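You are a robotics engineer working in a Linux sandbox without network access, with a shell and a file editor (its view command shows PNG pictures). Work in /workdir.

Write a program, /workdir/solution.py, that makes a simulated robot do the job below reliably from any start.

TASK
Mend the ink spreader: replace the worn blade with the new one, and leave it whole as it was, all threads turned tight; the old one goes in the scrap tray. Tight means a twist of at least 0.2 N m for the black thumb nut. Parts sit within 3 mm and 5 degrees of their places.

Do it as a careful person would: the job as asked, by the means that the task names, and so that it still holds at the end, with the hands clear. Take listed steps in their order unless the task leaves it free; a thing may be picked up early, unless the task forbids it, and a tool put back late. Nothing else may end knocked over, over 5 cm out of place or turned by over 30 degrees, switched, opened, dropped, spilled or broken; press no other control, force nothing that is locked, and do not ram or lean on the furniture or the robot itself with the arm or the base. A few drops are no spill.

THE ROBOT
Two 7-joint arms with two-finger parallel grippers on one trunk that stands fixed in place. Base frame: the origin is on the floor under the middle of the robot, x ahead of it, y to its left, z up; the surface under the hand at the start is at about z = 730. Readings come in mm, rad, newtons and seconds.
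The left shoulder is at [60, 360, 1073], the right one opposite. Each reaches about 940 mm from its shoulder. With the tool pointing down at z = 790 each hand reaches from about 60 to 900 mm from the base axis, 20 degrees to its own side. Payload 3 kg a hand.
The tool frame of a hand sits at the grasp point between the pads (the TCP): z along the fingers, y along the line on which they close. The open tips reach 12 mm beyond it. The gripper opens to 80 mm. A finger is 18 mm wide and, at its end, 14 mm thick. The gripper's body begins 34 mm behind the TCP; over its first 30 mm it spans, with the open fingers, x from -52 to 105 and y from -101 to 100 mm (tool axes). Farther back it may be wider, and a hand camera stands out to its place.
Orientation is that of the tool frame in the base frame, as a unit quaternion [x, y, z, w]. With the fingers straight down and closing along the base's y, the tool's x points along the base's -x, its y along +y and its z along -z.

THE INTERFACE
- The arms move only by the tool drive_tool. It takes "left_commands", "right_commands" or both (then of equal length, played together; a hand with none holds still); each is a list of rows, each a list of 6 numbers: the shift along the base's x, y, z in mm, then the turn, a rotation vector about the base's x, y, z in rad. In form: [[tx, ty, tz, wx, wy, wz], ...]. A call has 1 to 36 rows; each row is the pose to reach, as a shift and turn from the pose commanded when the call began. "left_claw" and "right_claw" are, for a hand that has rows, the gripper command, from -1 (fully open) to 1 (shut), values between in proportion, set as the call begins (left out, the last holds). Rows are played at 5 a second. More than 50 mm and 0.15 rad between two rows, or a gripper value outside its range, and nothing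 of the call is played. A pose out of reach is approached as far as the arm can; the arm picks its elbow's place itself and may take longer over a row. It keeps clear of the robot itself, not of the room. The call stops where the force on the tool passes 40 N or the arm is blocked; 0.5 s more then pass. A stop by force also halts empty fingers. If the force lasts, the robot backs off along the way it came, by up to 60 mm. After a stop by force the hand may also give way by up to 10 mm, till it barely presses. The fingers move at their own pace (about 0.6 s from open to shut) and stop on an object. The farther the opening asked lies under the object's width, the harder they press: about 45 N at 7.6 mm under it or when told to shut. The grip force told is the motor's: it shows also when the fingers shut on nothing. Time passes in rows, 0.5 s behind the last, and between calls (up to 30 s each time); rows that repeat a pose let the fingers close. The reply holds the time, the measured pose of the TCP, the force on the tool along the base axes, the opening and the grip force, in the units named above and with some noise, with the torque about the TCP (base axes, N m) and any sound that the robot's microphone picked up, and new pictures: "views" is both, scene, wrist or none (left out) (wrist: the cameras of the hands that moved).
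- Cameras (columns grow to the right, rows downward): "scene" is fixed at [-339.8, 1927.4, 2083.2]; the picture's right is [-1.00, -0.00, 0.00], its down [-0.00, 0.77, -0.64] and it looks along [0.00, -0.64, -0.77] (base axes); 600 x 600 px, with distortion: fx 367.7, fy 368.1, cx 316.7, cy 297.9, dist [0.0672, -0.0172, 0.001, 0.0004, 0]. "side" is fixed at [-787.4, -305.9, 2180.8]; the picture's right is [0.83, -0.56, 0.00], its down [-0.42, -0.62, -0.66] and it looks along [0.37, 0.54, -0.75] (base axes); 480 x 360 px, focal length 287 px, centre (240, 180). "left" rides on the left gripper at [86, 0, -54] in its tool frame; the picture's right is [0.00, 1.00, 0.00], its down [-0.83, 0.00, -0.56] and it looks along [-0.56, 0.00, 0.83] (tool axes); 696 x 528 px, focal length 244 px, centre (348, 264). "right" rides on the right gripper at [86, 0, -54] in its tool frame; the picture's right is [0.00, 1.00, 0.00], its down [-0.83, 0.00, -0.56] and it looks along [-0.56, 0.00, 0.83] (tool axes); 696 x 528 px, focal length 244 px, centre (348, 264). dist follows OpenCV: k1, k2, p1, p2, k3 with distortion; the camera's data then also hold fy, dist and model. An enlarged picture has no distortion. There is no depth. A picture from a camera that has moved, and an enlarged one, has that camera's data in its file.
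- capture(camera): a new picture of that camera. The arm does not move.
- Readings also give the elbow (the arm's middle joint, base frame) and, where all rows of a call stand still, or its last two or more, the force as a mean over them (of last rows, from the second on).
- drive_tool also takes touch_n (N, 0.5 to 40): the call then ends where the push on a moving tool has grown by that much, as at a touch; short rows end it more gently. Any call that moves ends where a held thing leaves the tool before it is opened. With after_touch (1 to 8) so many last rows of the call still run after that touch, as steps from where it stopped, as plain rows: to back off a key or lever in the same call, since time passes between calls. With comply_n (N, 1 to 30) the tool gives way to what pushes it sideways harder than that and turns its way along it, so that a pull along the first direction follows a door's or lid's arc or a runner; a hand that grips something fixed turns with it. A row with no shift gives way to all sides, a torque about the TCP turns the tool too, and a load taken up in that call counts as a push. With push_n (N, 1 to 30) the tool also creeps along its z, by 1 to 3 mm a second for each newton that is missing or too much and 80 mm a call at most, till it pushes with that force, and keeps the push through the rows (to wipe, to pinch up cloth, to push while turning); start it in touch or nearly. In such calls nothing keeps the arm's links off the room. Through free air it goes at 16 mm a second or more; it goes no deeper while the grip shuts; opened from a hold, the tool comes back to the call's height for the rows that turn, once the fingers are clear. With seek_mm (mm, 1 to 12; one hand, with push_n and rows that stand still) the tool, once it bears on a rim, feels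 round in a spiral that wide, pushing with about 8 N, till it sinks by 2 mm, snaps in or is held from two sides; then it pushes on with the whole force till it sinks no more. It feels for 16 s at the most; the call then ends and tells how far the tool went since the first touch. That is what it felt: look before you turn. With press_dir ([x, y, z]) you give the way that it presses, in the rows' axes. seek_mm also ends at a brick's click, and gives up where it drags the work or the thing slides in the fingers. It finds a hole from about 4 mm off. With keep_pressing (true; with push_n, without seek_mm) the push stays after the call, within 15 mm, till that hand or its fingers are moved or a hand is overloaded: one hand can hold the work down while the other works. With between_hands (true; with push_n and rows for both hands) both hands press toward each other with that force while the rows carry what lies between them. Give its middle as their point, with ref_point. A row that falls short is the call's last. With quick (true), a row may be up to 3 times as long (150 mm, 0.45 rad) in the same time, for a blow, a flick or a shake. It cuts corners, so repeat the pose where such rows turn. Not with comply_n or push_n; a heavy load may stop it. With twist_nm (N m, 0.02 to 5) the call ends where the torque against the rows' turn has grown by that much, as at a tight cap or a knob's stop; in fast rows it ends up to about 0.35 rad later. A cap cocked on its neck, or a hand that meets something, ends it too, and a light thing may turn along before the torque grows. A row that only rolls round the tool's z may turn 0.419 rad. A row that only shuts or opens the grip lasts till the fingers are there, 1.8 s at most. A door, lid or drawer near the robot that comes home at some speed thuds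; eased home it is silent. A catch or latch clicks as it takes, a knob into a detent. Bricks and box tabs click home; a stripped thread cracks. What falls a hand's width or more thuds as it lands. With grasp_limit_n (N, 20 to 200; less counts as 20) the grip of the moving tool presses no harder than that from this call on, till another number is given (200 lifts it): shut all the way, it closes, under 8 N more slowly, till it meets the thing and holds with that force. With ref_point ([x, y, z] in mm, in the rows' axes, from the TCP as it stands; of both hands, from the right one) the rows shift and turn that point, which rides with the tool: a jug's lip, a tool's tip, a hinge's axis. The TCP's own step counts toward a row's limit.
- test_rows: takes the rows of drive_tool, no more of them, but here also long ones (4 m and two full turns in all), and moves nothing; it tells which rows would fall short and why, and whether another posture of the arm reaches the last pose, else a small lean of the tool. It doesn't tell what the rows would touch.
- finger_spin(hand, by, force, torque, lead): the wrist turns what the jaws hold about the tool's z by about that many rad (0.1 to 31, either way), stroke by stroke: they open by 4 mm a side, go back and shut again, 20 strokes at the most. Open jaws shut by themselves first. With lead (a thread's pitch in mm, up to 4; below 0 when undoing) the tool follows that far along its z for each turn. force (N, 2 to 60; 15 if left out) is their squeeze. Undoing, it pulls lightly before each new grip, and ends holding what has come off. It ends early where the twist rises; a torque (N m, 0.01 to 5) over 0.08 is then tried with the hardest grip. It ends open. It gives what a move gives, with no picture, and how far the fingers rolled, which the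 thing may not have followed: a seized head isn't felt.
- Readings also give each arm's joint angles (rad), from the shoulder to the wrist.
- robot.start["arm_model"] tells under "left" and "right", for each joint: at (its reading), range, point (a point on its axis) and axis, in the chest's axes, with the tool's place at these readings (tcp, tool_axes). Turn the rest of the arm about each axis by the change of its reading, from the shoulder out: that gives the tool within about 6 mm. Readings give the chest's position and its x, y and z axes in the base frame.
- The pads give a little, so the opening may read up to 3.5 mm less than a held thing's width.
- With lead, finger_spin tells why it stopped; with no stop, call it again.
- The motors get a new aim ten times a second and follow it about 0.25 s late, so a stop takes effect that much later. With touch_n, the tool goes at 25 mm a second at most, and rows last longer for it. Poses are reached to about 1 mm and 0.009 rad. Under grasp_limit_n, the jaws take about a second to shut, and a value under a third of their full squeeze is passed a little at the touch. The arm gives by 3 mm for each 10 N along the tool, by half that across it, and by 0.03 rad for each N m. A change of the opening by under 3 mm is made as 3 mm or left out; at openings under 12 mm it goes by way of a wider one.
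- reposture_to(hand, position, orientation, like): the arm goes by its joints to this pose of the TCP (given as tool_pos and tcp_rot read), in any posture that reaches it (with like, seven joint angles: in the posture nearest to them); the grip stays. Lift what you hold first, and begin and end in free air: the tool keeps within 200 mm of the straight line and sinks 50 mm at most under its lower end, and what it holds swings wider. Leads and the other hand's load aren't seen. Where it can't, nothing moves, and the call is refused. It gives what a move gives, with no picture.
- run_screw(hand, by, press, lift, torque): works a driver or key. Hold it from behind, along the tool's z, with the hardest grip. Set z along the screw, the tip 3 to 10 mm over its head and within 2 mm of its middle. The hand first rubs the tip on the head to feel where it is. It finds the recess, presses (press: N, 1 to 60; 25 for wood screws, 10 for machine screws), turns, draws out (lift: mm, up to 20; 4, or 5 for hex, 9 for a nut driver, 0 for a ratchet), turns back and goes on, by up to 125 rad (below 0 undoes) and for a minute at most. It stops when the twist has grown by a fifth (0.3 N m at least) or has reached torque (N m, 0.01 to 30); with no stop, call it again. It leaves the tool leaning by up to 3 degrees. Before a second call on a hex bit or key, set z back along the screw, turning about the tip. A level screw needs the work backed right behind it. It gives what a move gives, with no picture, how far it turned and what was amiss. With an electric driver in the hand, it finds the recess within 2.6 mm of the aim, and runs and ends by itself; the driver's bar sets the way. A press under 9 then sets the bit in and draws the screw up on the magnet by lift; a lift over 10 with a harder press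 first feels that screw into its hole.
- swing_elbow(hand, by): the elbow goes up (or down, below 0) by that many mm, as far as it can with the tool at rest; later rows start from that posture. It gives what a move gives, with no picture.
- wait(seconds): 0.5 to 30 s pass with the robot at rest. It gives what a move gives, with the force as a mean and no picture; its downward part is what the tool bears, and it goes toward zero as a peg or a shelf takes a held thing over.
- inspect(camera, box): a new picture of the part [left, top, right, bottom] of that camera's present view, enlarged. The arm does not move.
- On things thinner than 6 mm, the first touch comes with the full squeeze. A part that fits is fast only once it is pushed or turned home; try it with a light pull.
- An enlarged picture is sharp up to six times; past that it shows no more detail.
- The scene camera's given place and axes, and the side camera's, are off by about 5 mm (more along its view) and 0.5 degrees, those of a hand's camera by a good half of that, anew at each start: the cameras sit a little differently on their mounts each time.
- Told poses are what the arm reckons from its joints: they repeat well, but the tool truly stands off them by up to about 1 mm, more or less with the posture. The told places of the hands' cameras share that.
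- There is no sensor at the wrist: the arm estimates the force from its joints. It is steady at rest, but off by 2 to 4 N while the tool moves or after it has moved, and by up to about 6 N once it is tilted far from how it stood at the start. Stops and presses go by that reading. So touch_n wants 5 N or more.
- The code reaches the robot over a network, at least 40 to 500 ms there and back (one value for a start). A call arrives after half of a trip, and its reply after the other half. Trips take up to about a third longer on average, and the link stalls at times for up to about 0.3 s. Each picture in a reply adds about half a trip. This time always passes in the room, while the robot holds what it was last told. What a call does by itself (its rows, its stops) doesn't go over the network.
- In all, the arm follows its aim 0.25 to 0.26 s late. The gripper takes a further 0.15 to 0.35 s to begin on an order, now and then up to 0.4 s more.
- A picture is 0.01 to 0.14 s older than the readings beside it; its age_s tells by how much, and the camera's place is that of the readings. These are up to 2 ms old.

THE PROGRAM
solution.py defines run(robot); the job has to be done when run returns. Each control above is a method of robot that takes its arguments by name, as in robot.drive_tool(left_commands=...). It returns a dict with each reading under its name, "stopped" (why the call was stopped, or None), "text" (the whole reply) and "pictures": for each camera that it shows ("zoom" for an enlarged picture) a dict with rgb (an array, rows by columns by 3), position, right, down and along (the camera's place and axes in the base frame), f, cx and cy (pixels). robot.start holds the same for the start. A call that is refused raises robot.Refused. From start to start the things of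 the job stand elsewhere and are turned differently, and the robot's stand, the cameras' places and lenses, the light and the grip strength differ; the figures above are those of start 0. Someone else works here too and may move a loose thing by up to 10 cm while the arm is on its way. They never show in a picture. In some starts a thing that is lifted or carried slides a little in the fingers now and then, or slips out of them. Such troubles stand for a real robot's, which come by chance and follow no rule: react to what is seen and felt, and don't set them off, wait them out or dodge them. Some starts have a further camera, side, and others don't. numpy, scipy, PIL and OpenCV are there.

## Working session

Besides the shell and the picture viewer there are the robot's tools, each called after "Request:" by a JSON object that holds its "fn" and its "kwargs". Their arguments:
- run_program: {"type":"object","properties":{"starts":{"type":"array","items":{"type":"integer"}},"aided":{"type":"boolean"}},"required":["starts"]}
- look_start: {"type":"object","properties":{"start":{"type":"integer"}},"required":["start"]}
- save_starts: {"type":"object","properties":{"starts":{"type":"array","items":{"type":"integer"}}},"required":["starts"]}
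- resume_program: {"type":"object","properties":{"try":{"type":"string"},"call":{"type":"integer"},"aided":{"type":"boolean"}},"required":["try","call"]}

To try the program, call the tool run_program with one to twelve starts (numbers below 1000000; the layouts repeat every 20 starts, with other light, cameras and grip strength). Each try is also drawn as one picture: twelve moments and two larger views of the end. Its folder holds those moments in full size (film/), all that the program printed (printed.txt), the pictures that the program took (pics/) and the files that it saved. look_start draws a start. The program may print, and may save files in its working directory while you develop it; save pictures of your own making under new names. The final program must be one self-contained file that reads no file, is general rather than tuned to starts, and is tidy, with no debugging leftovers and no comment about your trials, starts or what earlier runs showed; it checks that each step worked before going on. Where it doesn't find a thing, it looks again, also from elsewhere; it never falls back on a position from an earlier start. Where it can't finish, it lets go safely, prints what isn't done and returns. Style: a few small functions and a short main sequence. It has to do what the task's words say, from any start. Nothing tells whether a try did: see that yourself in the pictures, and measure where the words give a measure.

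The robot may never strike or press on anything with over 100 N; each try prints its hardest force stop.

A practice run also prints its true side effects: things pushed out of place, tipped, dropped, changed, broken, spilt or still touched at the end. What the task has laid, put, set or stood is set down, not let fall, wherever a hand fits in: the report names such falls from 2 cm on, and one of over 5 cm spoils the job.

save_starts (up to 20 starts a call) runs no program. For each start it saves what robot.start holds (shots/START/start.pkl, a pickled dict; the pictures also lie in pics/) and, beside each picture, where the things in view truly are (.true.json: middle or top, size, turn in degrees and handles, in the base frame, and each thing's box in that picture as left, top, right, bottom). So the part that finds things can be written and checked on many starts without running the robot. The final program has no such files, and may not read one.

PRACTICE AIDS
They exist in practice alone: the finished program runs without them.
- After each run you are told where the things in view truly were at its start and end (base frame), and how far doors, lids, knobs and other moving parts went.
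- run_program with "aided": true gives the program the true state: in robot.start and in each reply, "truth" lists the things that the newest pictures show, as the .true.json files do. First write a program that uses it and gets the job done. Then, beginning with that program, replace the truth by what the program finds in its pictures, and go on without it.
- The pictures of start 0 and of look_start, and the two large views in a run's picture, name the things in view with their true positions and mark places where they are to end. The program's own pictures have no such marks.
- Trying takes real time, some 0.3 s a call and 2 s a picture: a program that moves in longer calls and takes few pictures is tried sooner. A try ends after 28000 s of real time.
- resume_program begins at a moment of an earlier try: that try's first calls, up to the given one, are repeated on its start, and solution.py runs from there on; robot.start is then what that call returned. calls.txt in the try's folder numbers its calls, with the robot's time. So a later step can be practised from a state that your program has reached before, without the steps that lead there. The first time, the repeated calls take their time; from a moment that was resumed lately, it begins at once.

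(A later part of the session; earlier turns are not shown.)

Request:
{"fn": "run_program", "kwargs": {"starts": [13,14,16,10,12,3,5,18], "aided": true}}

```text
start 13: the program ran to its end; ended at 775 s after 376 calls; force stops 0; side effects: none; picture: runs/042_start13/film.png
truly, at the start (base frame, mm): new blade middle [565.0, -302.0, 734.0], turned 82.0 degrees; long clamp bar middle [581.0, -60.0, 768.0], turned -90.0 degrees; black thumb nut middle [581.0, 5.0, 780.0], turned -90.0 degrees; black thumb nut middle [581.0, -60.0, 780.0], turned -90.0 degrees; black thumb nut middle [581.0, -125.0, 780.0], turned -90.0 degrees; worn blade middle [568.0, -60.0, 758.0], turned -90.0 degrees; blade scrap top [570.0, 204.0, 734.0], turned -98.0 degrees; scrap tray middle [570.0, 204.0, 742.0], turned -98.0 degrees; squeegee handle middle [615.0, -60.0, 760.0], turned -90.0 degrees; drop block middle [550.0, 390.0, 742.0], turned -100.0 degrees; letter t block middle [655.0, 395.0, 742.0], turned 80.0 degrees; squeegee leaflet middle [864.0, -15.0, 863.0], turned -78.0 degrees
truly, at the end (base frame, mm): new blade middle [565.0, -302.0, 734.0], turned 82.0 degrees; long clamp bar middle [417.0, -61.0, 735.0], turned -90.0 degrees; black thumb nut middle [445.0, 95.0, 737.0], turned -23.0 degrees; black thumb nut middle [486.0, -217.0, 737.0], turned -95.0 degrees; black thumb nut middle [446.0, -218.0, 737.0], turned -94.0 degrees; worn blade middle [570.0, 204.0, 738.0], turned -8.0 degrees; blade scrap top [570.0, 204.0, 734.0], turned -98.0 degrees; scrap tray middle [570.0, 204.0, 742.0], turned -98.0 degrees; drop block middle [550.0, 390.0, 742.0], turned -100.0 degrees; letter t block middle [655.0, 395.0, 742.0], turned 80.0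 degrees; red lock middle [445.0, 440.0, 740.0], turned -75.0 degrees; squeegee handle middle [615.0, -59.0, 760.0], turned -90.0 degrees; red thumb nut middle [480.0, -635.0, 737.0], turned -90.0 degrees; letter r block middle [445.0, 550.0, 742.0], turned -165.0 degrees; squeegee leaflet middle [864.0, -15.0, 863.0], turned -78.0 degrees; red thumb nut middle [545.0, -635.0, 737.0], turned -90.0 degrees
retry: scrap_worn_blade the worn blade slipped out of the hand

start 14: the program ran to its end; ended at 1064 s after 654 calls; force stops 0; side effects: none; picture: runs/042_start14/film.png
truly, at the start (base frame, mm): new blade middle [604.0, -5.0, 734.0], turned 107.0 degrees; long clamp bar middle [731.0, 90.0, 768.0], turned -90.0 degrees; black thumb nut middle [731.0, 155.0, 780.0], turned -90.0 degrees; black thumb nut middle [731.0, 90.0, 780.0], turned -90.0 degrees; black thumb nut middle [731.0, 25.0, 780.0], turned -90.0 degrees; worn blade middle [718.0, 90.0, 758.0], turned -90.0 degrees; blade scrap top [715.0, 334.0, 734.0], turned -80.0 degrees; squeegee handle middle [765.0, 90.0, 760.0], turned -90.0 degrees; red thumb nut middle [630.0, -485.0, 737.0], turned -90.0 degrees; red thumb nut middle [695.0, -485.0, 737.0], turned -90.0 degrees; scrap tray middle [715.0, 334.0, 742.0], turned -80.0 degrees
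truly, at the end (base frame, mm): new blade middle [590.0, -8.0, 734.0], turned 117.0 degrees; long clamp bar middle [597.0, 139.0, 735.0], turned -85.0 degrees; black thumb nut middle [564.0, 241.0, 737.0], turned -4.0 degrees; black thumb nut middle [566.0, 208.0, 737.0], turned -10.0 degrees; black thumb nut middle [567.0, -80.0, 737.0], turned -3.0 degrees; worn blade middle [636.0, 129.0, 734.0], turned -86.0 degrees; blade scrap top [715.0, 334.0, 734.0], turned -80.0 degrees; red thumb nut middle [630.0, -485.0, 737.0], turned -90.0 degrees; red lock middle [595.0, 590.0, 740.0], turned -75.0 degrees; corner guide middle [645.0, -560.0, 738.0], turned 4.0 degrees; red thumb nut middle [695.0, -485.0, 737.0], turned -90.0 degrees; drop block middle [700.0, 540.0, 742.0], turned -100.0 degrees; scrap tray middle [715.0, 334.0, 742.0], turned -80.0 degrees; letter r block middle [595.0, 700.0, 742.0], turned -165.0 degrees; corner guide middle [727.0, -560.0, 738.0], turned -85.0 degrees
retry: scrap_worn_blade the worn blade slipped out of the hand
retry: scrap_worn_blade something is in the way of the worn blade
retry: scrap_worn_blade something is in the way of the worn blade
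retry: scrap_worn_blade something is in the way of the worn blade
retry: scrap_worn_blade something is in the way of the worn blade
retry: scrap_worn_blade something is in the way of the worn blade
retry: scrap_worn_blade something is in the way of the worn blade
retry: scrap_worn_blade something is in the way of the worn blade
Stopped while putting the worn blade in the scrap tray: something is in the way of the worn blade. Not done: putting the worn blade in the scrap tray; fitting the new blade; fitting the clamp bar; screwing nut 1 on; screwing nut 3 on; screwing nut 2 on

start 16: the program ran to its end; ended at 747 s after 408 calls; force stops 0; side effects: none; picture: runs/042_start16/film.png
truly, at the start (base frame, mm): new blade middle [560.0, -214.0, 734.0], turned -161.0 degrees; long clamp bar middle [581.0, 40.0, 768.0], turned -90.0 degrees; black thumb nut middle [581.0, 105.0, 780.0], turned -90.0 degrees; black thumb nut middle [581.0, 40.0, 780.0], turned -90.0 degrees; black thumb nut middle [581.0, -25.0, 780.0], turned -90.0 degrees; worn blade middle [568.0, 40.0, 758.0], turned -90.0 degrees; blade scrap top [535.0, 291.0, 734.0], turned -111.0 degrees; scrap tray middle [535.0, 291.0, 742.0], turned -111.0 degrees; drop block middle [550.0, 490.0, 742.0], turned -100.0 degrees; squeegee handle middle [615.0, 40.0, 760.0], turned -90.0 degrees; letter t block middle [655.0, 495.0, 742.0], turned 80.0 degrees; red lock middle [445.0, 540.0, 740.0], turned -75.0 degrees; squeegee leaflet middle [905.0, 12.0, 863.0], turned -93.0 degrees
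truly, at the end (base frame, mm): new blade middle [560.0, -214.0, 734.0], turned -161.0 degrees; long clamp bar middle [416.0, 40.0, 735.0], turned -90.0 degrees; black thumb nut middle [447.0, 194.0, 737.0], turned -3.0 degrees; black thumb nut middle [447.0, -117.0, 737.0], turned -95.0 degrees; worn blade middle [536.0, 292.0, 738.0], turned -21.0 degrees; blade scrap top [536.0, 292.0, 734.0], turned -111.0 degrees; scrap tray middle [536.0, 292.0, 742.0], turned -111.0 degrees; drop block middle [550.0, 490.0, 742.0], turned -100.0 degrees; letter t block middle [655.0, 495.0, 742.0], turned 80.0 degrees; red lock middle [445.0, 540.0, 740.0], turned -75.0 degrees; squeegee handle middle [615.0, 41.0, 760.0], turned -90.0 degrees; red thumb nut middle [480.0, -535.0, 737.0], turned -90.0 degrees; red thumb nut middle [545.0, -535.0, 737.0], turned -90.0 degrees; corner guide middle [495.0, -610.0, 738.0], turned 4.0 degrees; letter r block middle [445.0, 650.0, 742.0], turned -165.0 degrees; corner guide middle [577.0, -610.0, 738.0], turned -85.0 degrees
retry: scrap_worn_blade the worn blade slipped out of the hand
retry: scrap_worn_blade the worn blade slipped out of the hand

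start 10: the program ran to its end; ended at 1017 s after 545 calls; force stops 0; side effects: none; picture: runs/042_start10/film.png
truly, at the start (base frame, mm): new blade middle [467.0, 20.0, 734.0], turned 86.0 degrees; long clamp bar middle [581.0, -10.0, 768.0], turned -90.0 degrees; black thumb nut middle [581.0, 55.0, 780.0], turned -90.0 degrees; black thumb nut middle [581.0, -10.0, 780.0], turned -90.0 degrees; black thumb nut middle [581.0, -75.0, 780.0], turned -90.0 degrees; worn blade middle [568.0, -10.0, 758.0], turned -90.0 degrees; blade scrap top [629.0, 277.0, 734.0], turned -102.0 degrees; squeegee handle middle [615.0, -10.0, 760.0], turned -90.0 degrees; squeegee leaflet middle [868.0, -101.0, 863.0], turned -98.0 degrees; scrap tray middle [629.0, 277.0, 742.0], turned -102.0 degrees; drop block middle [550.0, 440.0, 742.0], turned -100.0 degrees; red lock middle [445.0, 490.0, 740.0], turned -75.0 degrees; letter t block middle [655.0, 445.0, 742.0], turned 80.0 degrees
truly, at the end (base frame, mm): new blade middle [432.0, 15.0, 734.0], turned 94.0 degrees; long clamp bar middle [403.0, -100.0, 735.0], turned -86.0 degrees; black thumb nut middle [431.0, 145.0, 737.0], turned -3.0 degrees; black thumb nut middle [484.0, -166.0, 737.0], turned -94.0 degrees; black thumb nut middle [446.0, -167.0, 737.0], turned -94.0 degrees; worn blade middle [484.0, 24.0, 734.0], turned -87.0 degrees; blade scrap top [629.0, 277.0, 734.0], turned -102.0 degrees; red lock middle [445.0, 490.0, 740.0], turned -75.0 degrees; drop block middle [550.0, 440.0, 742.0], turned -100.0 degrees; letter r block middle [445.0, 600.0, 742.0], turned -165.0 degrees; red thumb nut middle [480.0, -585.0, 737.0], turned -90.0 degrees; red thumb nut middle [545.0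, -585.0, 737.0], turned -90.0 degrees; letter t block middle [655.0, 445.0, 742.0], turned 80.0 degrees; corner guide middle [495.0, -660.0, 738.0], turned 4.0 degrees; scrap tray middle [629.0, 277.0, 742.0], turned -102.0 degrees; corner guide middle [577.0, -660.0, 738.0], turned -85.0 degrees
retry: scrap_worn_blade the worn blade slipped out of the hand
retry: scrap_worn_blade the worn blade slipped out of the hand
retry: scrap_worn_blade something is in the way of the worn blade
retry: scrap_worn_blade something is in the way of the worn blade
retry: scrap_worn_blade something is in the way of the worn blade
retry: scrap_worn_blade something is in the way of the worn blade
retry: scrap_worn_blade something is in the way of the worn blade
retry: scrap_worn_blade something is in the way of the worn blade
Stopped while putting the worn blade in the scrap tray: something is in the way of the worn blade. Not done: putting the worn blade in the scrap tray; fitting the new blade; fitting the clamp bar; screwing nut 1 on; screwing nut 3 on; screwing nut 2 on

start 12: the program ran to its end; ended at 1107 s after 618 calls; force stops 0; side effects: blade worn was dropped, not set down; picture: runs/042_start12/film.png
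truly, at the start (base frame, mm): new blade middle [442.0, -76.0, 734.0], turned 93.0 degrees; long clamp bar middle [581.0, 40.0, 768.0], turned -90.0 degrees; black thumb nut middle [581.0, 105.0, 780.0], turned -90.0 degrees; black thumb nut middle [581.0, 40.0, 780.0], turned -90.0 degrees; black thumb nut middle [581.0, -25.0, 780.0], turned -90.0 degrees; worn blade middle [568.0, 40.0, 758.0], turned -90.0 degrees; blade scrap top [531.0, 244.0, 734.0], turned -70.0 degrees; scrap tray middle [531.0, 244.0, 742.0], turned -70.0 degrees; squeegee handle middle [615.0, 40.0, 760.0], turned -90.0 degrees; drop block middle [550.0, 490.0, 742.0], turned -100.0 degrees; letter t block middle [655.0, 495.0, 742.0], turned 80.0 degrees; red lock middle [445.0, 540.0, 740.0], turned -75.0 degrees; squeegee leaflet middle [853.0, 85.0, 863.0], turned -86.0 degrees
truly, at the end (base frame, mm): new blade middle [442.0, -76.0, 734.0], turned 93.0 degrees; long clamp bar middle [457.0, 335.0, 735.0], turned 0.0 degrees; black thumb nut middle [385.0, 174.0, 737.0], turned -3.0 degrees; black thumb nut middle [461.0, 112.0, 737.0], turned -10.0 degrees; black thumb nut middle [496.0, -136.0, 737.0], turned -95.0 degrees; worn blade middle [502.0, 69.0, 734.0], turned -87.0 degrees; blade scrap top [531.0, 244.0, 734.0], turned -70.0 degrees; red lock middle [445.0, 540.0, 740.0], turned -75.0 degrees; red thumb nut middle [480.0, -535.0, 737.0], turned -90.0 degrees; drop block middle [550.0, 490.0, 742.0], turned -100.0 degrees; red thumb nut middle [545.0, -535.0, 737.0], turned -90.0 degrees; corner guide middle [495.0, -610.0, 738.0], turned 4.0 degrees; scrap tray middle [531.0, 244.0, 742.0], turned -70.0 degrees; letter r block middle [445.0, 650.0, 742.0], turned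 -165.0 degrees; corner guide middle [577.0, -610.0, 738.0], turned -85.0 degrees; letter t block middle [655.0, 495.0, 742.0], turned 80.0 degrees
retry: scrap_worn_blade the worn blade slipped out of the hand
retry: scrap_worn_blade the worn blade slipped out of the hand
retry: scrap_worn_blade something is in the way of the worn blade
retry: scrap_worn_blade the worn blade does not lie as it should
retry: scrap_worn_blade something is in the way of the worn blade
retry: scrap_worn_blade the worn blade is not where it should be
retry: scrap_worn_blade something is in the way of the worn blade
retry: scrap_worn_blade something is in the way of the worn blade
Stopped while putting the worn blade in the scrap tray: something is in the way of the worn blade. Not done: putting the worn blade in the scrap tray; fitting the new blade; fitting the clamp bar; screwing nut 1 on; screwing nut 3 on; screwing nut 2 on

start 3: the program ran to its end; ended at 558 s after 273 calls; force stops 0; side effects: none; picture: runs/042_start3/film.png
truly, at the start (base frame, mm): new blade middle [449.0, -154.0, 734.0], turned 105.0 degrees; long clamp bar middle [581.0, -60.0, 768.0], turned -90.0 degrees; black thumb nut middle [581.0, 5.0, 780.0], turned -90.0 degrees; black thumb nut middle [581.0, -60.0, 780.0], turned -90.0 degrees; black thumb nut middle [581.0, -125.0, 780.0], turned -90.0 degrees; worn blade middle [568.0, -60.0, 758.0], turned -90.0 degrees; blade scrap top [511.0, 208.0, 734.0], turned -86.0 degrees; letter t block middle [655.0, 395.0, 742.0], turned 80.0 degrees; scrap tray middle [511.0, 208.0, 742.0], turned -86.0 degrees; drop block middle [550.0, 390.0, 742.0], turned -100.0 degrees; red thumb nut middle [545.0, -635.0, 737.0], turned -90.0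 degrees; short clamp bar middle [680.0, -635.0, 735.0], turned 1.0 degrees; squeegee handle middle [615.0, -60.0, 760.0], turned -90.0 degrees; red lock middle [445.0, 440.0, 740.0], turned -75.0 degrees; red thumb nut middle [480.0, -635.0, 737.0], turned -90.0 degrees; corner guide middle [577.0, -710.0, 738.0], turned -85.0 degrees
truly, at the end (base frame, mm): new blade middle [449.0, -154.0, 734.0], turned 105.0 degrees; long clamp bar middle [494.0, -15.0, 735.0], turned -90.0 degrees; black thumb nut middle [376.0, -192.0, 737.0], turned -96.0 degrees; black thumb nut middle [411.0, -230.0, 737.0], turned -94.0 degrees; worn blade middle [511.0, 206.0, 738.0], turned 4.0 degrees; blade scrap top [510.0, 207.0, 734.0], turned -86.0 degrees; scrap tray middle [510.0, 207.0, 742.0], turned -86.0 degrees; drop block middle [550.0, 390.0, 742.0], turned -100.0 degrees; letter t block middle [655.0, 395.0, 742.0], turned 80.0 degrees; red lock middle [445.0, 440.0, 740.0], turned -75.0 degrees; squeegee handle middle [614.0, -59.0, 760.0], turned -90.0 degrees; letter r block middle [445.0, 550.0, 742.0], turned -165.0 degrees; red thumb nut middle [480.0, -635.0, 737.0], turned -90.0 degrees; red thumb nut middle [545.0, -635.0, 737.0], turned -90.0 degrees; corner guide middle [495.0, -710.0, 738.0], turned 4.0 degrees; corner guide middle [577.0, -710.0, 738.0], turned -85.0 degrees

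start 5: the program ran to its end; ended at 1273 s after 679 calls; force stops 0; side effects: none; picture: runs/042_start5/film.png
truly, at the start (base frame, mm): new blade middle [626.0, 176.0, 734.0], turned 70.0 degrees; long clamp bar middle [731.0, 90.0, 768.0], turned -90.0 degrees; black thumb nut middle [731.0, 155.0, 780.0], turned -90.0 degrees; black thumb nut middle [731.0, 90.0, 780.0], turned -90.0 degrees; black thumb nut middle [731.0, 25.0, 780.0], turned -90.0 degrees; worn blade middle [718.0, 90.0, 758.0], turned -90.0 degrees; blade scrap top [733.0, 380.0, 734.0], turned -101.0 degrees; scrap tray middle [733.0, 380.0, 742.0], turned -101.0 degrees; red lock middle [595.0, 590.0, 740.0], turned -75.0 degrees; drop block middle [700.0, 540.0, 742.0], turned -100.0 degrees
truly, at the end (base frame, mm): new blade middle [570.0, 106.0, 734.0], turned 78.0 degrees; long clamp bar middle [641.0, -63.0, 735.0], turned -66.0 degrees; black thumb nut middle [584.0, 253.0, 737.0], turned -3.0 degrees; black thumb nut middle [545.0, 247.0, 737.0], turned -22.0 degrees; black thumb nut middle [595.0, -64.0, 737.0], turned -3.0 degrees; worn blade middle [623.0, 119.0, 742.0], turned -89.0 degrees; blade scrap top [733.0, 380.0, 734.0], turned -101.0 degrees; red thumb nut middle [630.0, -485.0, 737.0], turned -90.0 degrees; red lock middle [595.0, 590.0, 740.0], turned -75.0 degrees; corner guide middle [645.0, -560.0, 738.0], turned 4.0 degrees; red thumb nut middle [695.0, -485.0, 737.0], turned -90.0 degrees; drop block middle [700.0, 540.0, 742.0], turned -100.0 degrees; scrap tray middle [733.0, 380.0, 742.0], turned -101.0 degrees; letter r block middle [595.0, 700.0, 742.0], turned -165.0 degrees; corner guide middle [727.0, -560.0, 738.0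], turned -85.0 degrees
retry: scrap_worn_blade the worn blade slipped out of the hand
retry: scrap_worn_blade the worn blade slipped out of the hand
retry: scrap_worn_blade the worn blade is not to be seen
retry: scrap_worn_blade the worn blade is not to be seen
retry: scrap_worn_blade the worn blade is not to be seen
retry: scrap_worn_blade the worn blade does not lie as it should
retry: scrap_worn_blade the worn blade is not to be seen
retry: scrap_worn_blade the worn blade does not lie as it should
Stopped while putting the worn blade in the scrap tray: the worn blade does not lie as it should. Not done: putting the worn blade in the scrap tray; fitting the new blade; fitting the clamp bar; screwing nut 1 on; screwing nut 3 on; screwing nut 2 on

start 18: the program ran to its end; ended at 676 s after 369 calls; force stops 0; side effects: none; picture: runs/042_start18/film.png
truly, at the start (base frame, mm): new blade middle [814.0, -259.0, 734.0], turned -98.0 degrees; long clamp bar middle [731.0, -10.0, 768.0], turned -90.0 degrees; black thumb nut middle [731.0, 55.0, 780.0], turned -90.0 degrees; black thumb nut middle [731.0, -10.0, 780.0], turned -90.0 degrees; black thumb nut middle [731.0, -75.0, 780.0], turned -90.0 degrees; worn blade middle [718.0, -10.0, 758.0], turned -90.0 degrees; blade scrap top [684.0, 240.0, 734.0], turned -108.0 degrees; scrap tray middle [684.0, 240.0, 742.0], turned -108.0 degrees; drop block middle [700.0, 440.0, 742.0], turned -100.0 degrees; red lock middle [595.0, 490.0, 740.0], turned -75.0 degrees; squeegee handle middle [765.0, -10.0, 760.0], turned -90.0 degrees
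truly, at the end (base frame, mm): new blade middle [814.0, -259.0, 734.0], turned -98.0 degrees; long clamp bar middle [566.0, -8.0, 735.0], turned -90.0 degrees; black thumb nut middle [594.0, 147.0, 737.0], turned -2.0 degrees; black thumb nut middle [559.0, -165.0, 737.0], turned -94.0 degrees; black thumb nut middle [595.0, -166.0, 737.0], turned -93.0 degrees; worn blade middle [685.0, 241.0, 738.0], turned -18.0 degrees; blade scrap top [684.0, 240.0, 734.0], turned -108.0 degrees; scrap tray middle [684.0, 240.0, 742.0], turned -108.0 degrees; drop block middle [700.0, 440.0, 742.0], turned -100.0 degrees; letter t block middle [805.0, 445.0, 742.0], turned 80.0 degrees; squeegee handle middle [765.0, -9.0, 760.0], turned -90.0 degrees; red lock middle [595.0, 490.0, 740.0], turned -75.0 degrees; squeegee leaflet middle [1024.0, 63.0, 863.0], turned -102.0 degrees; letter r block middle [595.0, 600.0, 742.0], turned -165.0 degrees; red thumb nut middle [630.0, -585.0, 737.0], turned -90.0 degrees; red thumb nut middle [695.0, -585.0, 737.0], turned -90.0 degrees
retry: scrap_worn_blade the worn blade slipped out of the hand
```

```bash
cd /workdir; wc -l dev/main.py solution.py; ls runs | tail -15; cat dev/build.py
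```

```text
  1055 dev/main.py
  1133 solution.py
  2188 total
041_start11
041_start13
041_start14
041_start15
041_start16
041_start17
041_start9
042_start10
042_start12
042_start13
042_start14
042_start16
042_start18
042_start3
042_start5
import sys, re, pickle, base64, zlib
# build.py dev | final | resume STATE.pkl [extra.py]
src = open('/workdir/dev/main.py').read(); mode = sys.argv[1]
if mode == 'final':
    out = ''.join(l for l in src.splitlines(True) if not l.rstrip().endswith('# dev'))
else:
    out = src + open('/workdir/dev/devtail.py').read()
if mode == 'resume':
    d = pickle.load(open(sys.argv[2], 'rb'))
    out += '\nimport base64, zlib\nSTATE = pickle.loads(zlib.decompress(base64.b64decode(%r)))\n' % base64.b64encode(zlib.compress(pickle.dumps(d)))
    out = out.replace('    job = Job(robot)\n', '    job = restore(robot, STATE)\n', 1).replace("        note('=====', index,", "        if index < STATE['step']: continue\n        note('=====', index,", 1)
    if len(sys.argv) > 3: out += open(sys.argv[3]).read()
    print('resume at call', d['calls'])
open('/workdir/solution.py', 'w').write(out); compile(out, 's', 'exec'); print(len(out.splitlines()), 'lines')
```

```bash
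cd /workdir; sed -n 1,380p dev/main.py
```

```text
"""Replace the blade of the ink spreader (squeegee).

Nuts off, clamp bar off, worn blade into the scrap tray, new blade on, bar on, nuts tight.
Lengths are in mm and angles in degrees, in the base frame.
"""
from collections import namedtuple
from contextlib import suppress
from dataclasses import dataclass

import cv2
import numpy as np
from scipy.optimize import least_squares
from scipy.spatial.transform import Rotation
import pickle  # dev
np.set_printoptions(suppress=True, precision=2, linewidth=200)  # dev
LOG = open('log.txt', 'w'); SHOTS = []  # dev
def note(*a): print(*[round(float(x), 2) if isinstance(x, (float, np.floating)) else x for x in a], file=LOG, flush=True)  # dev
def keep(view, tag, **more): SHOTS.append(tag); pickle.dump(dict(rgb=view.rgb.astype(np.uint8), f=view.focal, cx=view.centre[0] + .5, cy=view.centre[1] + .5, right=view.told_axes[0], down=view.told_axes[1], along=view.told_axes[2], tool=view.tcp, mount=view.mount, tag=tag, **more), open('shot%03d.pkl' % len(SHOTS), 'wb'))  # dev

UP = np.array([0.0, 0.0, 1.0])

# The robot
BENCH = 730.0       # nominal height of the bench; each hand refines it by touch
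TIP = 12.0          # the finger tips reach this far beyond the TCP
GRIP = 15.5         # height of the TCP over the underside of a held part
REACH = 785.0       # from the shoulder, level, with the tool pointing down
TRAVEL = 88.0       # height of the TCP over the bench at which a load clears the spreader
SWEEP = 160.0       # one stroke of the wrist on a nut

# The spreader; heights are over the bench
SPACING = 65.0      # between studs
STUD_TIP = 49.0
LEAD = 1.0
THREAD = 5.2        # how far a nut travels from its seat until it comes off
TORQUE = 0.45       # N m, a good twice what counts as tight
TRAY_FLOOR = 4.0

SURE = 0.35         # the least score at which an outline counts as seen
TRIES = 8           # at each step


class Trouble(Exception):
    """A step did not work out."""


def require(condition, complaint):
    if not condition:
        raise Trouble(complaint)


# ---------------------------------------------------------------- geometry

class Row(namedtuple("Row", "middle along")):
    """Three studs, nuts or holes in line: the middle one and the unit direction."""

    def point(self, k):
        return self.middle + k * SPACING * self.along

    @property
    def left(self):
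        return unit(np.cross(UP, self.along))

    def at_height(self, z):
        return Row(at_height(self.middle, z), unit(at_height(self.along, 0)))


@dataclass(eq=False)
class Part:
    name: str
    length: float
    width: float
    height: float
    seat: float = 0.0       # height of its underside when it is fitted
    marks: tuple = ()       # which points of its row are holes
    offset: float = 0.0     # its middle lies this far to the left of its holes
    colour: str = None
    stud: int = 0           # the stud under its middle hole
    undone: float = 0.0     # how far a nut stands over its seat
    loose: Row = None       # where it was last seen, unless it is on the studs
    perched: bool = False   # it has fallen and lies on other things
    balks: int = 0          # how often the fingers met something beside it

    @property
    def is_nut(self):
        return self.marks == (0,)

    @property
    def is_strip(self):
        return len(self.marks) > 1

    def middle(self, row):
        return row.middle + self.offset * row.left

    def is_fitted(self, row, seat):
        straight = self.undone < THREAD if self.is_nut else abs(row.along @ seat.left) < 0.06
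        return straight and apart(row.middle, seat.middle) < 4 and row.middle[2] < seat.middle[2] + 9

    def distance(self, row, points, fingers=False):
        """How far points lie outside its outline, or outside that with the room for fingers at its sides."""
        x, y = (abs((points - self.middle(row)) @ axis) for axis in (row.along, row.left))
        body = np.maximum(x - self.length / 2, y - self.width / 2)
        return np.minimum(body, np.maximum(x - 12, y - self.width / 2 - 23)) if fingers and self.marks else body


def unit(v):
    return v / np.linalg.norm(v)


def at_height(p, z):
    return np.array([p[0], p[1], z], float)


def apart(a, b):
    """Level distance between two points."""
    return float(np.hypot(a[0] - b[0], a[1] - b[1]))


def heading(angle):
    return np.array([np.cos(np.radians(angle)), np.sin(np.radians(angle)), 0.0])


def angle_of(v):
    return float(np.degrees(np.arctan2(v[1], v[0])))


def wrap(angle, middle=0.0):
    return (angle - middle + 180) % 360 - 180 + middle


def about_z(angle):
    return Rotation.from_rotvec(np.radians(angle) * UP)


def down(yaw):
    """Fingers down; the hand camera looks along `yaw`."""
    return about_z(yaw) * Rotation.from_quat([0, 1, 0, 0])


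def yaw_of(rot):
    return angle_of(rot.apply([-1, 0, 0]))


def grid(half, step):
    """Level square of offsets; the first index runs along x, the second along y."""
    line = np.arange(-round(half / step), round(half / step) + 1) * step
    return np.stack(np.meshgrid(line, line, [0.0], indexing="ij"), -1)[:, :, 0]


# ---------------------------------------------------------------- vision

class View:
    """A hand camera's picture. `mount` is its offset from the TCP and its turn, in its own axes."""

    def __init__(self, picture, tcp, mount):
        self.rgb = np.asarray(picture["rgb"], np.float32)
        self.focal = picture["f"]
        self.centre = np.array([picture["cx"], picture["cy"]]) - 0.5
        self.told_axes = np.array([picture[k] for k in ("right", "down", "along")], float)
        self.tcp = tcp
        self.set_mount(mount)
        pixels = self.rgb[::4, ::4].reshape(-1, 3) + 1
        grey = pixels[np.ptp(pixels, axis=1) < 0.25 * pixels.max(1)]
        self.cast = np.median(grey / grey.mean(1, keepdims=True), axis=0) if len(grey) > 500 else 1

    def set_mount(self, mount):
        self.mount = mount  # dev
        self.eye = self.tcp + mount[:3] @ self.told_axes
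        self.axes = Rotation.from_rotvec(mount[3:]).as_matrix() @ self.told_axes
        return self

    def project(self, points):
        q = (points - self.eye) @ self.axes.T
        return self.focal * q[..., :2] / np.maximum(q[..., 2:], 1) + self.centre

    def sample(self, image, points):
        return cv2.remap(image, self.project(points).astype(np.float32), None, cv2.INTER_LINEAR)

    def plan(self, points):
        """The colours seen at these points, with the colour cast taken out."""
        return self.sample(self.rgb, points) / np.float32(self.cast)


def circle(centre, radius, count=32):
    """An outline is an array of (point, tangent) pairs."""
    spokes = np.array([heading(a) for a in np.arange(count) * 360 / count])
    return np.stack([centre + radius * spokes, np.cross(UP, spokes)], 1)


def hole_outline(centre, eye):
    return circle(centre, 3.45)


def ring_outline(centre, eye):
    """The brass bush in the top of a nut."""
    return np.concatenate([circle(centre, 4.8), circle(centre, 2.95)])


def stud_outline(tip, eye):
    """The flat tip of a stud, the near side of its chamfer, and its flanks."""
    toward = unit(at_height(eye - tip, 0))
    shoulder = circle(tip - 2 * UP, 3.0, 24)
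    shoulder = shoulder[(shoulder[:, 0] - tip) @ toward > -1]
    flanks = [[tip - depth * UP + side * np.cross(UP, toward), UP]
              for depth in (2.5, 3.5, 4.5, 5.5) for side in (-3, 3)]
    return np.concatenate([circle(tip, 1.8), shoulder, flanks])


def edge_score(view, outline):
    """A function that tells how well the outline, shifted about, lies on edges in the picture."""
    points = outline[:, 0]
    blur = max(1.0, 0.15 * view.focal / ((points[0] - view.eye) @ view.axes[2]))
    image = cv2.GaussianBlur(np.log(view.rgb + 20), (0, 0), blur) * np.float32(blur / 8)
    du, dv = cv2.Sobel(image, -1, 1, 0), cv2.Sobel(image, -1, 0, 1)
    tangents = view.project(points + 0.1 * outline[:, 1]) - view.project(points)
    tu, tv = (tangents / np.linalg.norm(tangents, axis=1, keepdims=True)).T[..., None]

    def score(shifts):
        gu, gv = (view.sample(d, points + shifts[:, None]) for d in (du, dv))
        edge = np.linalg.norm(gu * tv - gv * tu, axis=-1) - np.linalg.norm(gu * tu + gv * tv, axis=-1)
        edge = np.maximum(edge, 0)
        return (edge / (edge + 0.05)).mean(1)

    return score


def match(views, outline, guess, span):
    """The point, level with the guess and within `span` of it, at which all views show the outline; and its score."""
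    scorers = [edge_score(view, outline(guess, view.eye)) for view in views]
    best = np.zeros(3)
    for half, step in ((span, max(0.1, span / 60)), (0.3, 0.03)):
        shifts = best + grid(half, step).reshape(-1, 3)
        scores = np.mean([score(shifts) for score in scorers], axis=0)
        best = shifts[scores.argmax()]
    for view in views: keep(view, outline.__name__, guess=guess, span=span, shift=best, score=scores.max())  # dev
    note('    match', len(SHOTS), outline.__name__, guess, best[:2], scores.max(), [round(float(f(best[None])[0]), 2) for f in scorers] if views[1:] else '')  # dev
    return guess + best, float(scores.max())


def tint(rgb, colour):
    """How surely each pixel has this colour, from 0 to 1."""
    r, g, b = np.moveaxis(rgb / (rgb.max(-1, keepdims=True) + 15), -1, 0)
    margin = {"grey": 0.25 - np.ptp([r, g, b], axis=0),
              "green": g - np.maximum(r, b) - 0.11,
              "red": r - g - 1.5 * abs(g - b) - 0.15,
              "orange": np.minimum(2 * r - g - b - 0.65, g - b - 0.08)}[colour]
    return np.clip(margin / 0.08, 0, 1)


def ring_mean(image, inner, outer):
    radius = np.linalg.norm(grid(outer, 1), axis=-1)
    kernel = np.float32((radius >= inner) & (radius <= outer))
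    return cv2.filter2D(image, -1, kernel / kernel.sum())


def nut_map(rgb):
    """High where a brass ring lies in a colourless disc. One pixel is 1 mm."""
    level = ring_mean(rgb.max(-1), 0, 5) + 20
    brass = ring_mean(rgb[..., :2].min(-1) - rgb[..., 2], 0, 5)
    return (brass - 1.5 * ring_mean(np.ptp(rgb, axis=-1), 7, 11)) / level


def hole_map(rgb, colour):
    """High where a dark spot lies in a surface of this colour. One pixel is 1 mm."""
    level = np.log(rgb.max(-1) + 20)
    dark = ring_mean(level, 5, 8) - ring_mean(level, 0, 2.5)
    return dark * ring_mean(tint(rgb, colour), 4, 8) * (rgb.max(-1) > 0)


def relief(views, part, near):
    """How well all views show one of a part's holes over each place round `near`, and the points where they do."""
    points, lifts = near + grid(200, 1), np.arange(-4, 62, 2)
    plans = ([view.plan(points + lift * UP) for view in views] for lift in lifts)
    maps = np.array([np.min([nut_map(p) if part.is_nut else hole_map(p, part.colour) for p in pair], axis=0)
                     for pair in plans])
    return maps.max(0), points + lifts[maps.argmax(0)][..., None] * UP


def bare_map(rgb, seeds):
    """1 on the smooth, unbroken surface on which most seeds lie, -1 off it, 0 out of view. One pixel is 2 mm."""
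    rgb = cv2.medianBlur(np.uint8(np.clip(rgb, 0, 255)), 9)
    steps = cv2.morphologyEx(np.log(np.float32(rgb) + 20), cv2.MORPH_GRADIENT, np.ones((3, 3))).max(-1)
    in_view = cv2.erode(rgb.max(-1), np.ones((5, 5))) > 0
    smooth = in_view & (steps < 0.06)
    labels = cv2.connectedComponents(np.uint8(smooth), connectivity=4)[1]
    bare = smooth & (labels == np.bincount(labels[seeds & smooth], minlength=1).argmax())
    return 2 * bare - in_view


def find_row(spots, points):
    """The best three evenly spaced peaks of a map, and the lowest of their values."""
    wide = cv2.dilate(spots, np.ones((7, 7), np.uint8))
    peaks = np.argwhere((spots == wide) & (spots > 0.02))
    peaks = peaks[np.argsort(-spots[tuple(peaks.T)])[:40]]
    best = None, 0.0
    for a in peaks:
        for b in peaks:
            if abs(np.linalg.norm(b - a) - 2 * SPACING) < 8:
                score = min(spots[tuple(a)], spots[tuple(b)], wide[tuple((a + b) // 2)])
                if score > best[1]:
                    p, q = points[tuple(a)], points[tuple(b)]
                    best = Row((p + q) / 2, unit(q - p)), float(score)
    return best


def find_caught_row(spots, points, stud):
    """The same for a strip that has one of its holes over this stud."""
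    here = np.linalg.norm((points - stud)[..., :2], axis=-1) < 1
    return find_row(spots + here, np.where(here[..., None], stud, points))


def shows(view, strip, row):
    """How much of a strip's colour shows along a bar with this row, or along the free edge of such a blade."""
    line = [[row.point(k) + (2 * strip.offset + d) * row.left for d in (-4, 0, 4)] for k in np.linspace(-1, 1, 15)]
    return tint(view.plan(np.array(line)), strip.colour).mean()


def find_oblong(view, part, near, half):
    """The row of the best oblong like this part in the plane of `near`, up to a half turn, and its score."""
    points = near + grid(half, 2)
    mask = tint(view.plan(points), part.colour)
    offsets = grid(part.length / 2 + 24, 2)

    def score(angle):
        beyond = np.maximum(abs(offsets @ heading(angle)) - part.length / 2,
                            abs(offsets @ heading(angle + 90)) - part.width / 2)
        inside = np.clip(0.5 - beyond / 2, 0, 1)
        border = np.clip((14 - beyond) / 2, 0, 1) - inside
        result = cv2.filter2D(mask, -1, np.float32(inside / inside.sum() - 0.6 * border / border.sum()),
                              borderType=cv2.BORDER_CONSTANT)
        return float(result.max()), angle, points[result >= result.max() - 0.003].mean(0)

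    rough = max((score(a) for a in range(0, 180, 6)), key=lambda s: s[0])[1]
    value, angle, middle = max((score(rough + a) for a in np.arange(-5, 5.1, 0.5)), key=lambda s: s[0])
    note('    oblong', len(SHOTS), part.name, middle, angle, value)  # dev
    return Row(middle - part.offset * heading(angle + 90), heading(angle)), value


def fit_row(sightings, guess, doubt):
    """The row whose points lie on the sighted rays [(k, eye, point)], and its widest miss.

    `doubt` is how far its height may differ from the guess.
    """
    def row(x):
        return Row(x[:3], unit(guess.along + (x[3] * guess.left + x[4] * UP) / SPACING))

    def errors(x):
        misses = [np.cross(row(x).point(k) - eye, unit(p - eye)) for k, eye, p in sightings]
        return np.r_[np.concatenate(misses), 0.001 * x[3], np.r_[x[2] - guess.middle[2], x[4]] * 0.1 / doubt]

    fit = least_squares(errors, np.r_[guess.middle, 0, 0])
    return row(fit.x), float(np.abs(fit.fun).max())


def fit_mount(views, mount, guess, span):
    """The camera mount and the row of nuts, within `span` of the guess, that explain these views."""
    found = [(view, k, *match([view.set_mount(mount)], ring_outline, guess.point(k), span))
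             for view in views for k in (-1, 0, 1)]
    seen = [(view, k, view.project(point)) for view, k, point, score in found if score > 1.5 * SURE]
    require(len(seen) >= 8, "the nuts are not to be seen")

    def row(x):
        return Row(guess.middle + np.r_[x[6:8], 0], about_z(x[8]).apply(guess.along))

    def errors(x):
        misses = [view.set_mount(x[:6]).project(row(x).point(k)) - pixel for view, k, pixel in seen]
        return np.r_[np.concatenate(misses) / 0.3, (x[:6] - mount) / np.repeat([3, 0.005], 3)]

    fit = least_squares(errors, np.r_[mount, 0, 0, 0], loss="soft_l1", x_scale="jac")
    note('   mount', len(seen), np.sort(0.3 * np.abs(fit.fun[:-6]))[-6:], min(f[3] for f in found))  # dev
    require(np.percentile(np.abs(fit.fun[:-6]), 70) < 3, "the views of the nuts do not agree")
    return fit.x[:6], row(fit.x)


# ---------------------------------------------------------------- one arm

class Arm:
    def __init__(self, robot, side):
        self.robot, self.side = robot, side
        self.sign = 1 if side == "left" else -1
        self.shoulder = np.array([60.0, 360.0 * self.sign, 0.0])
```

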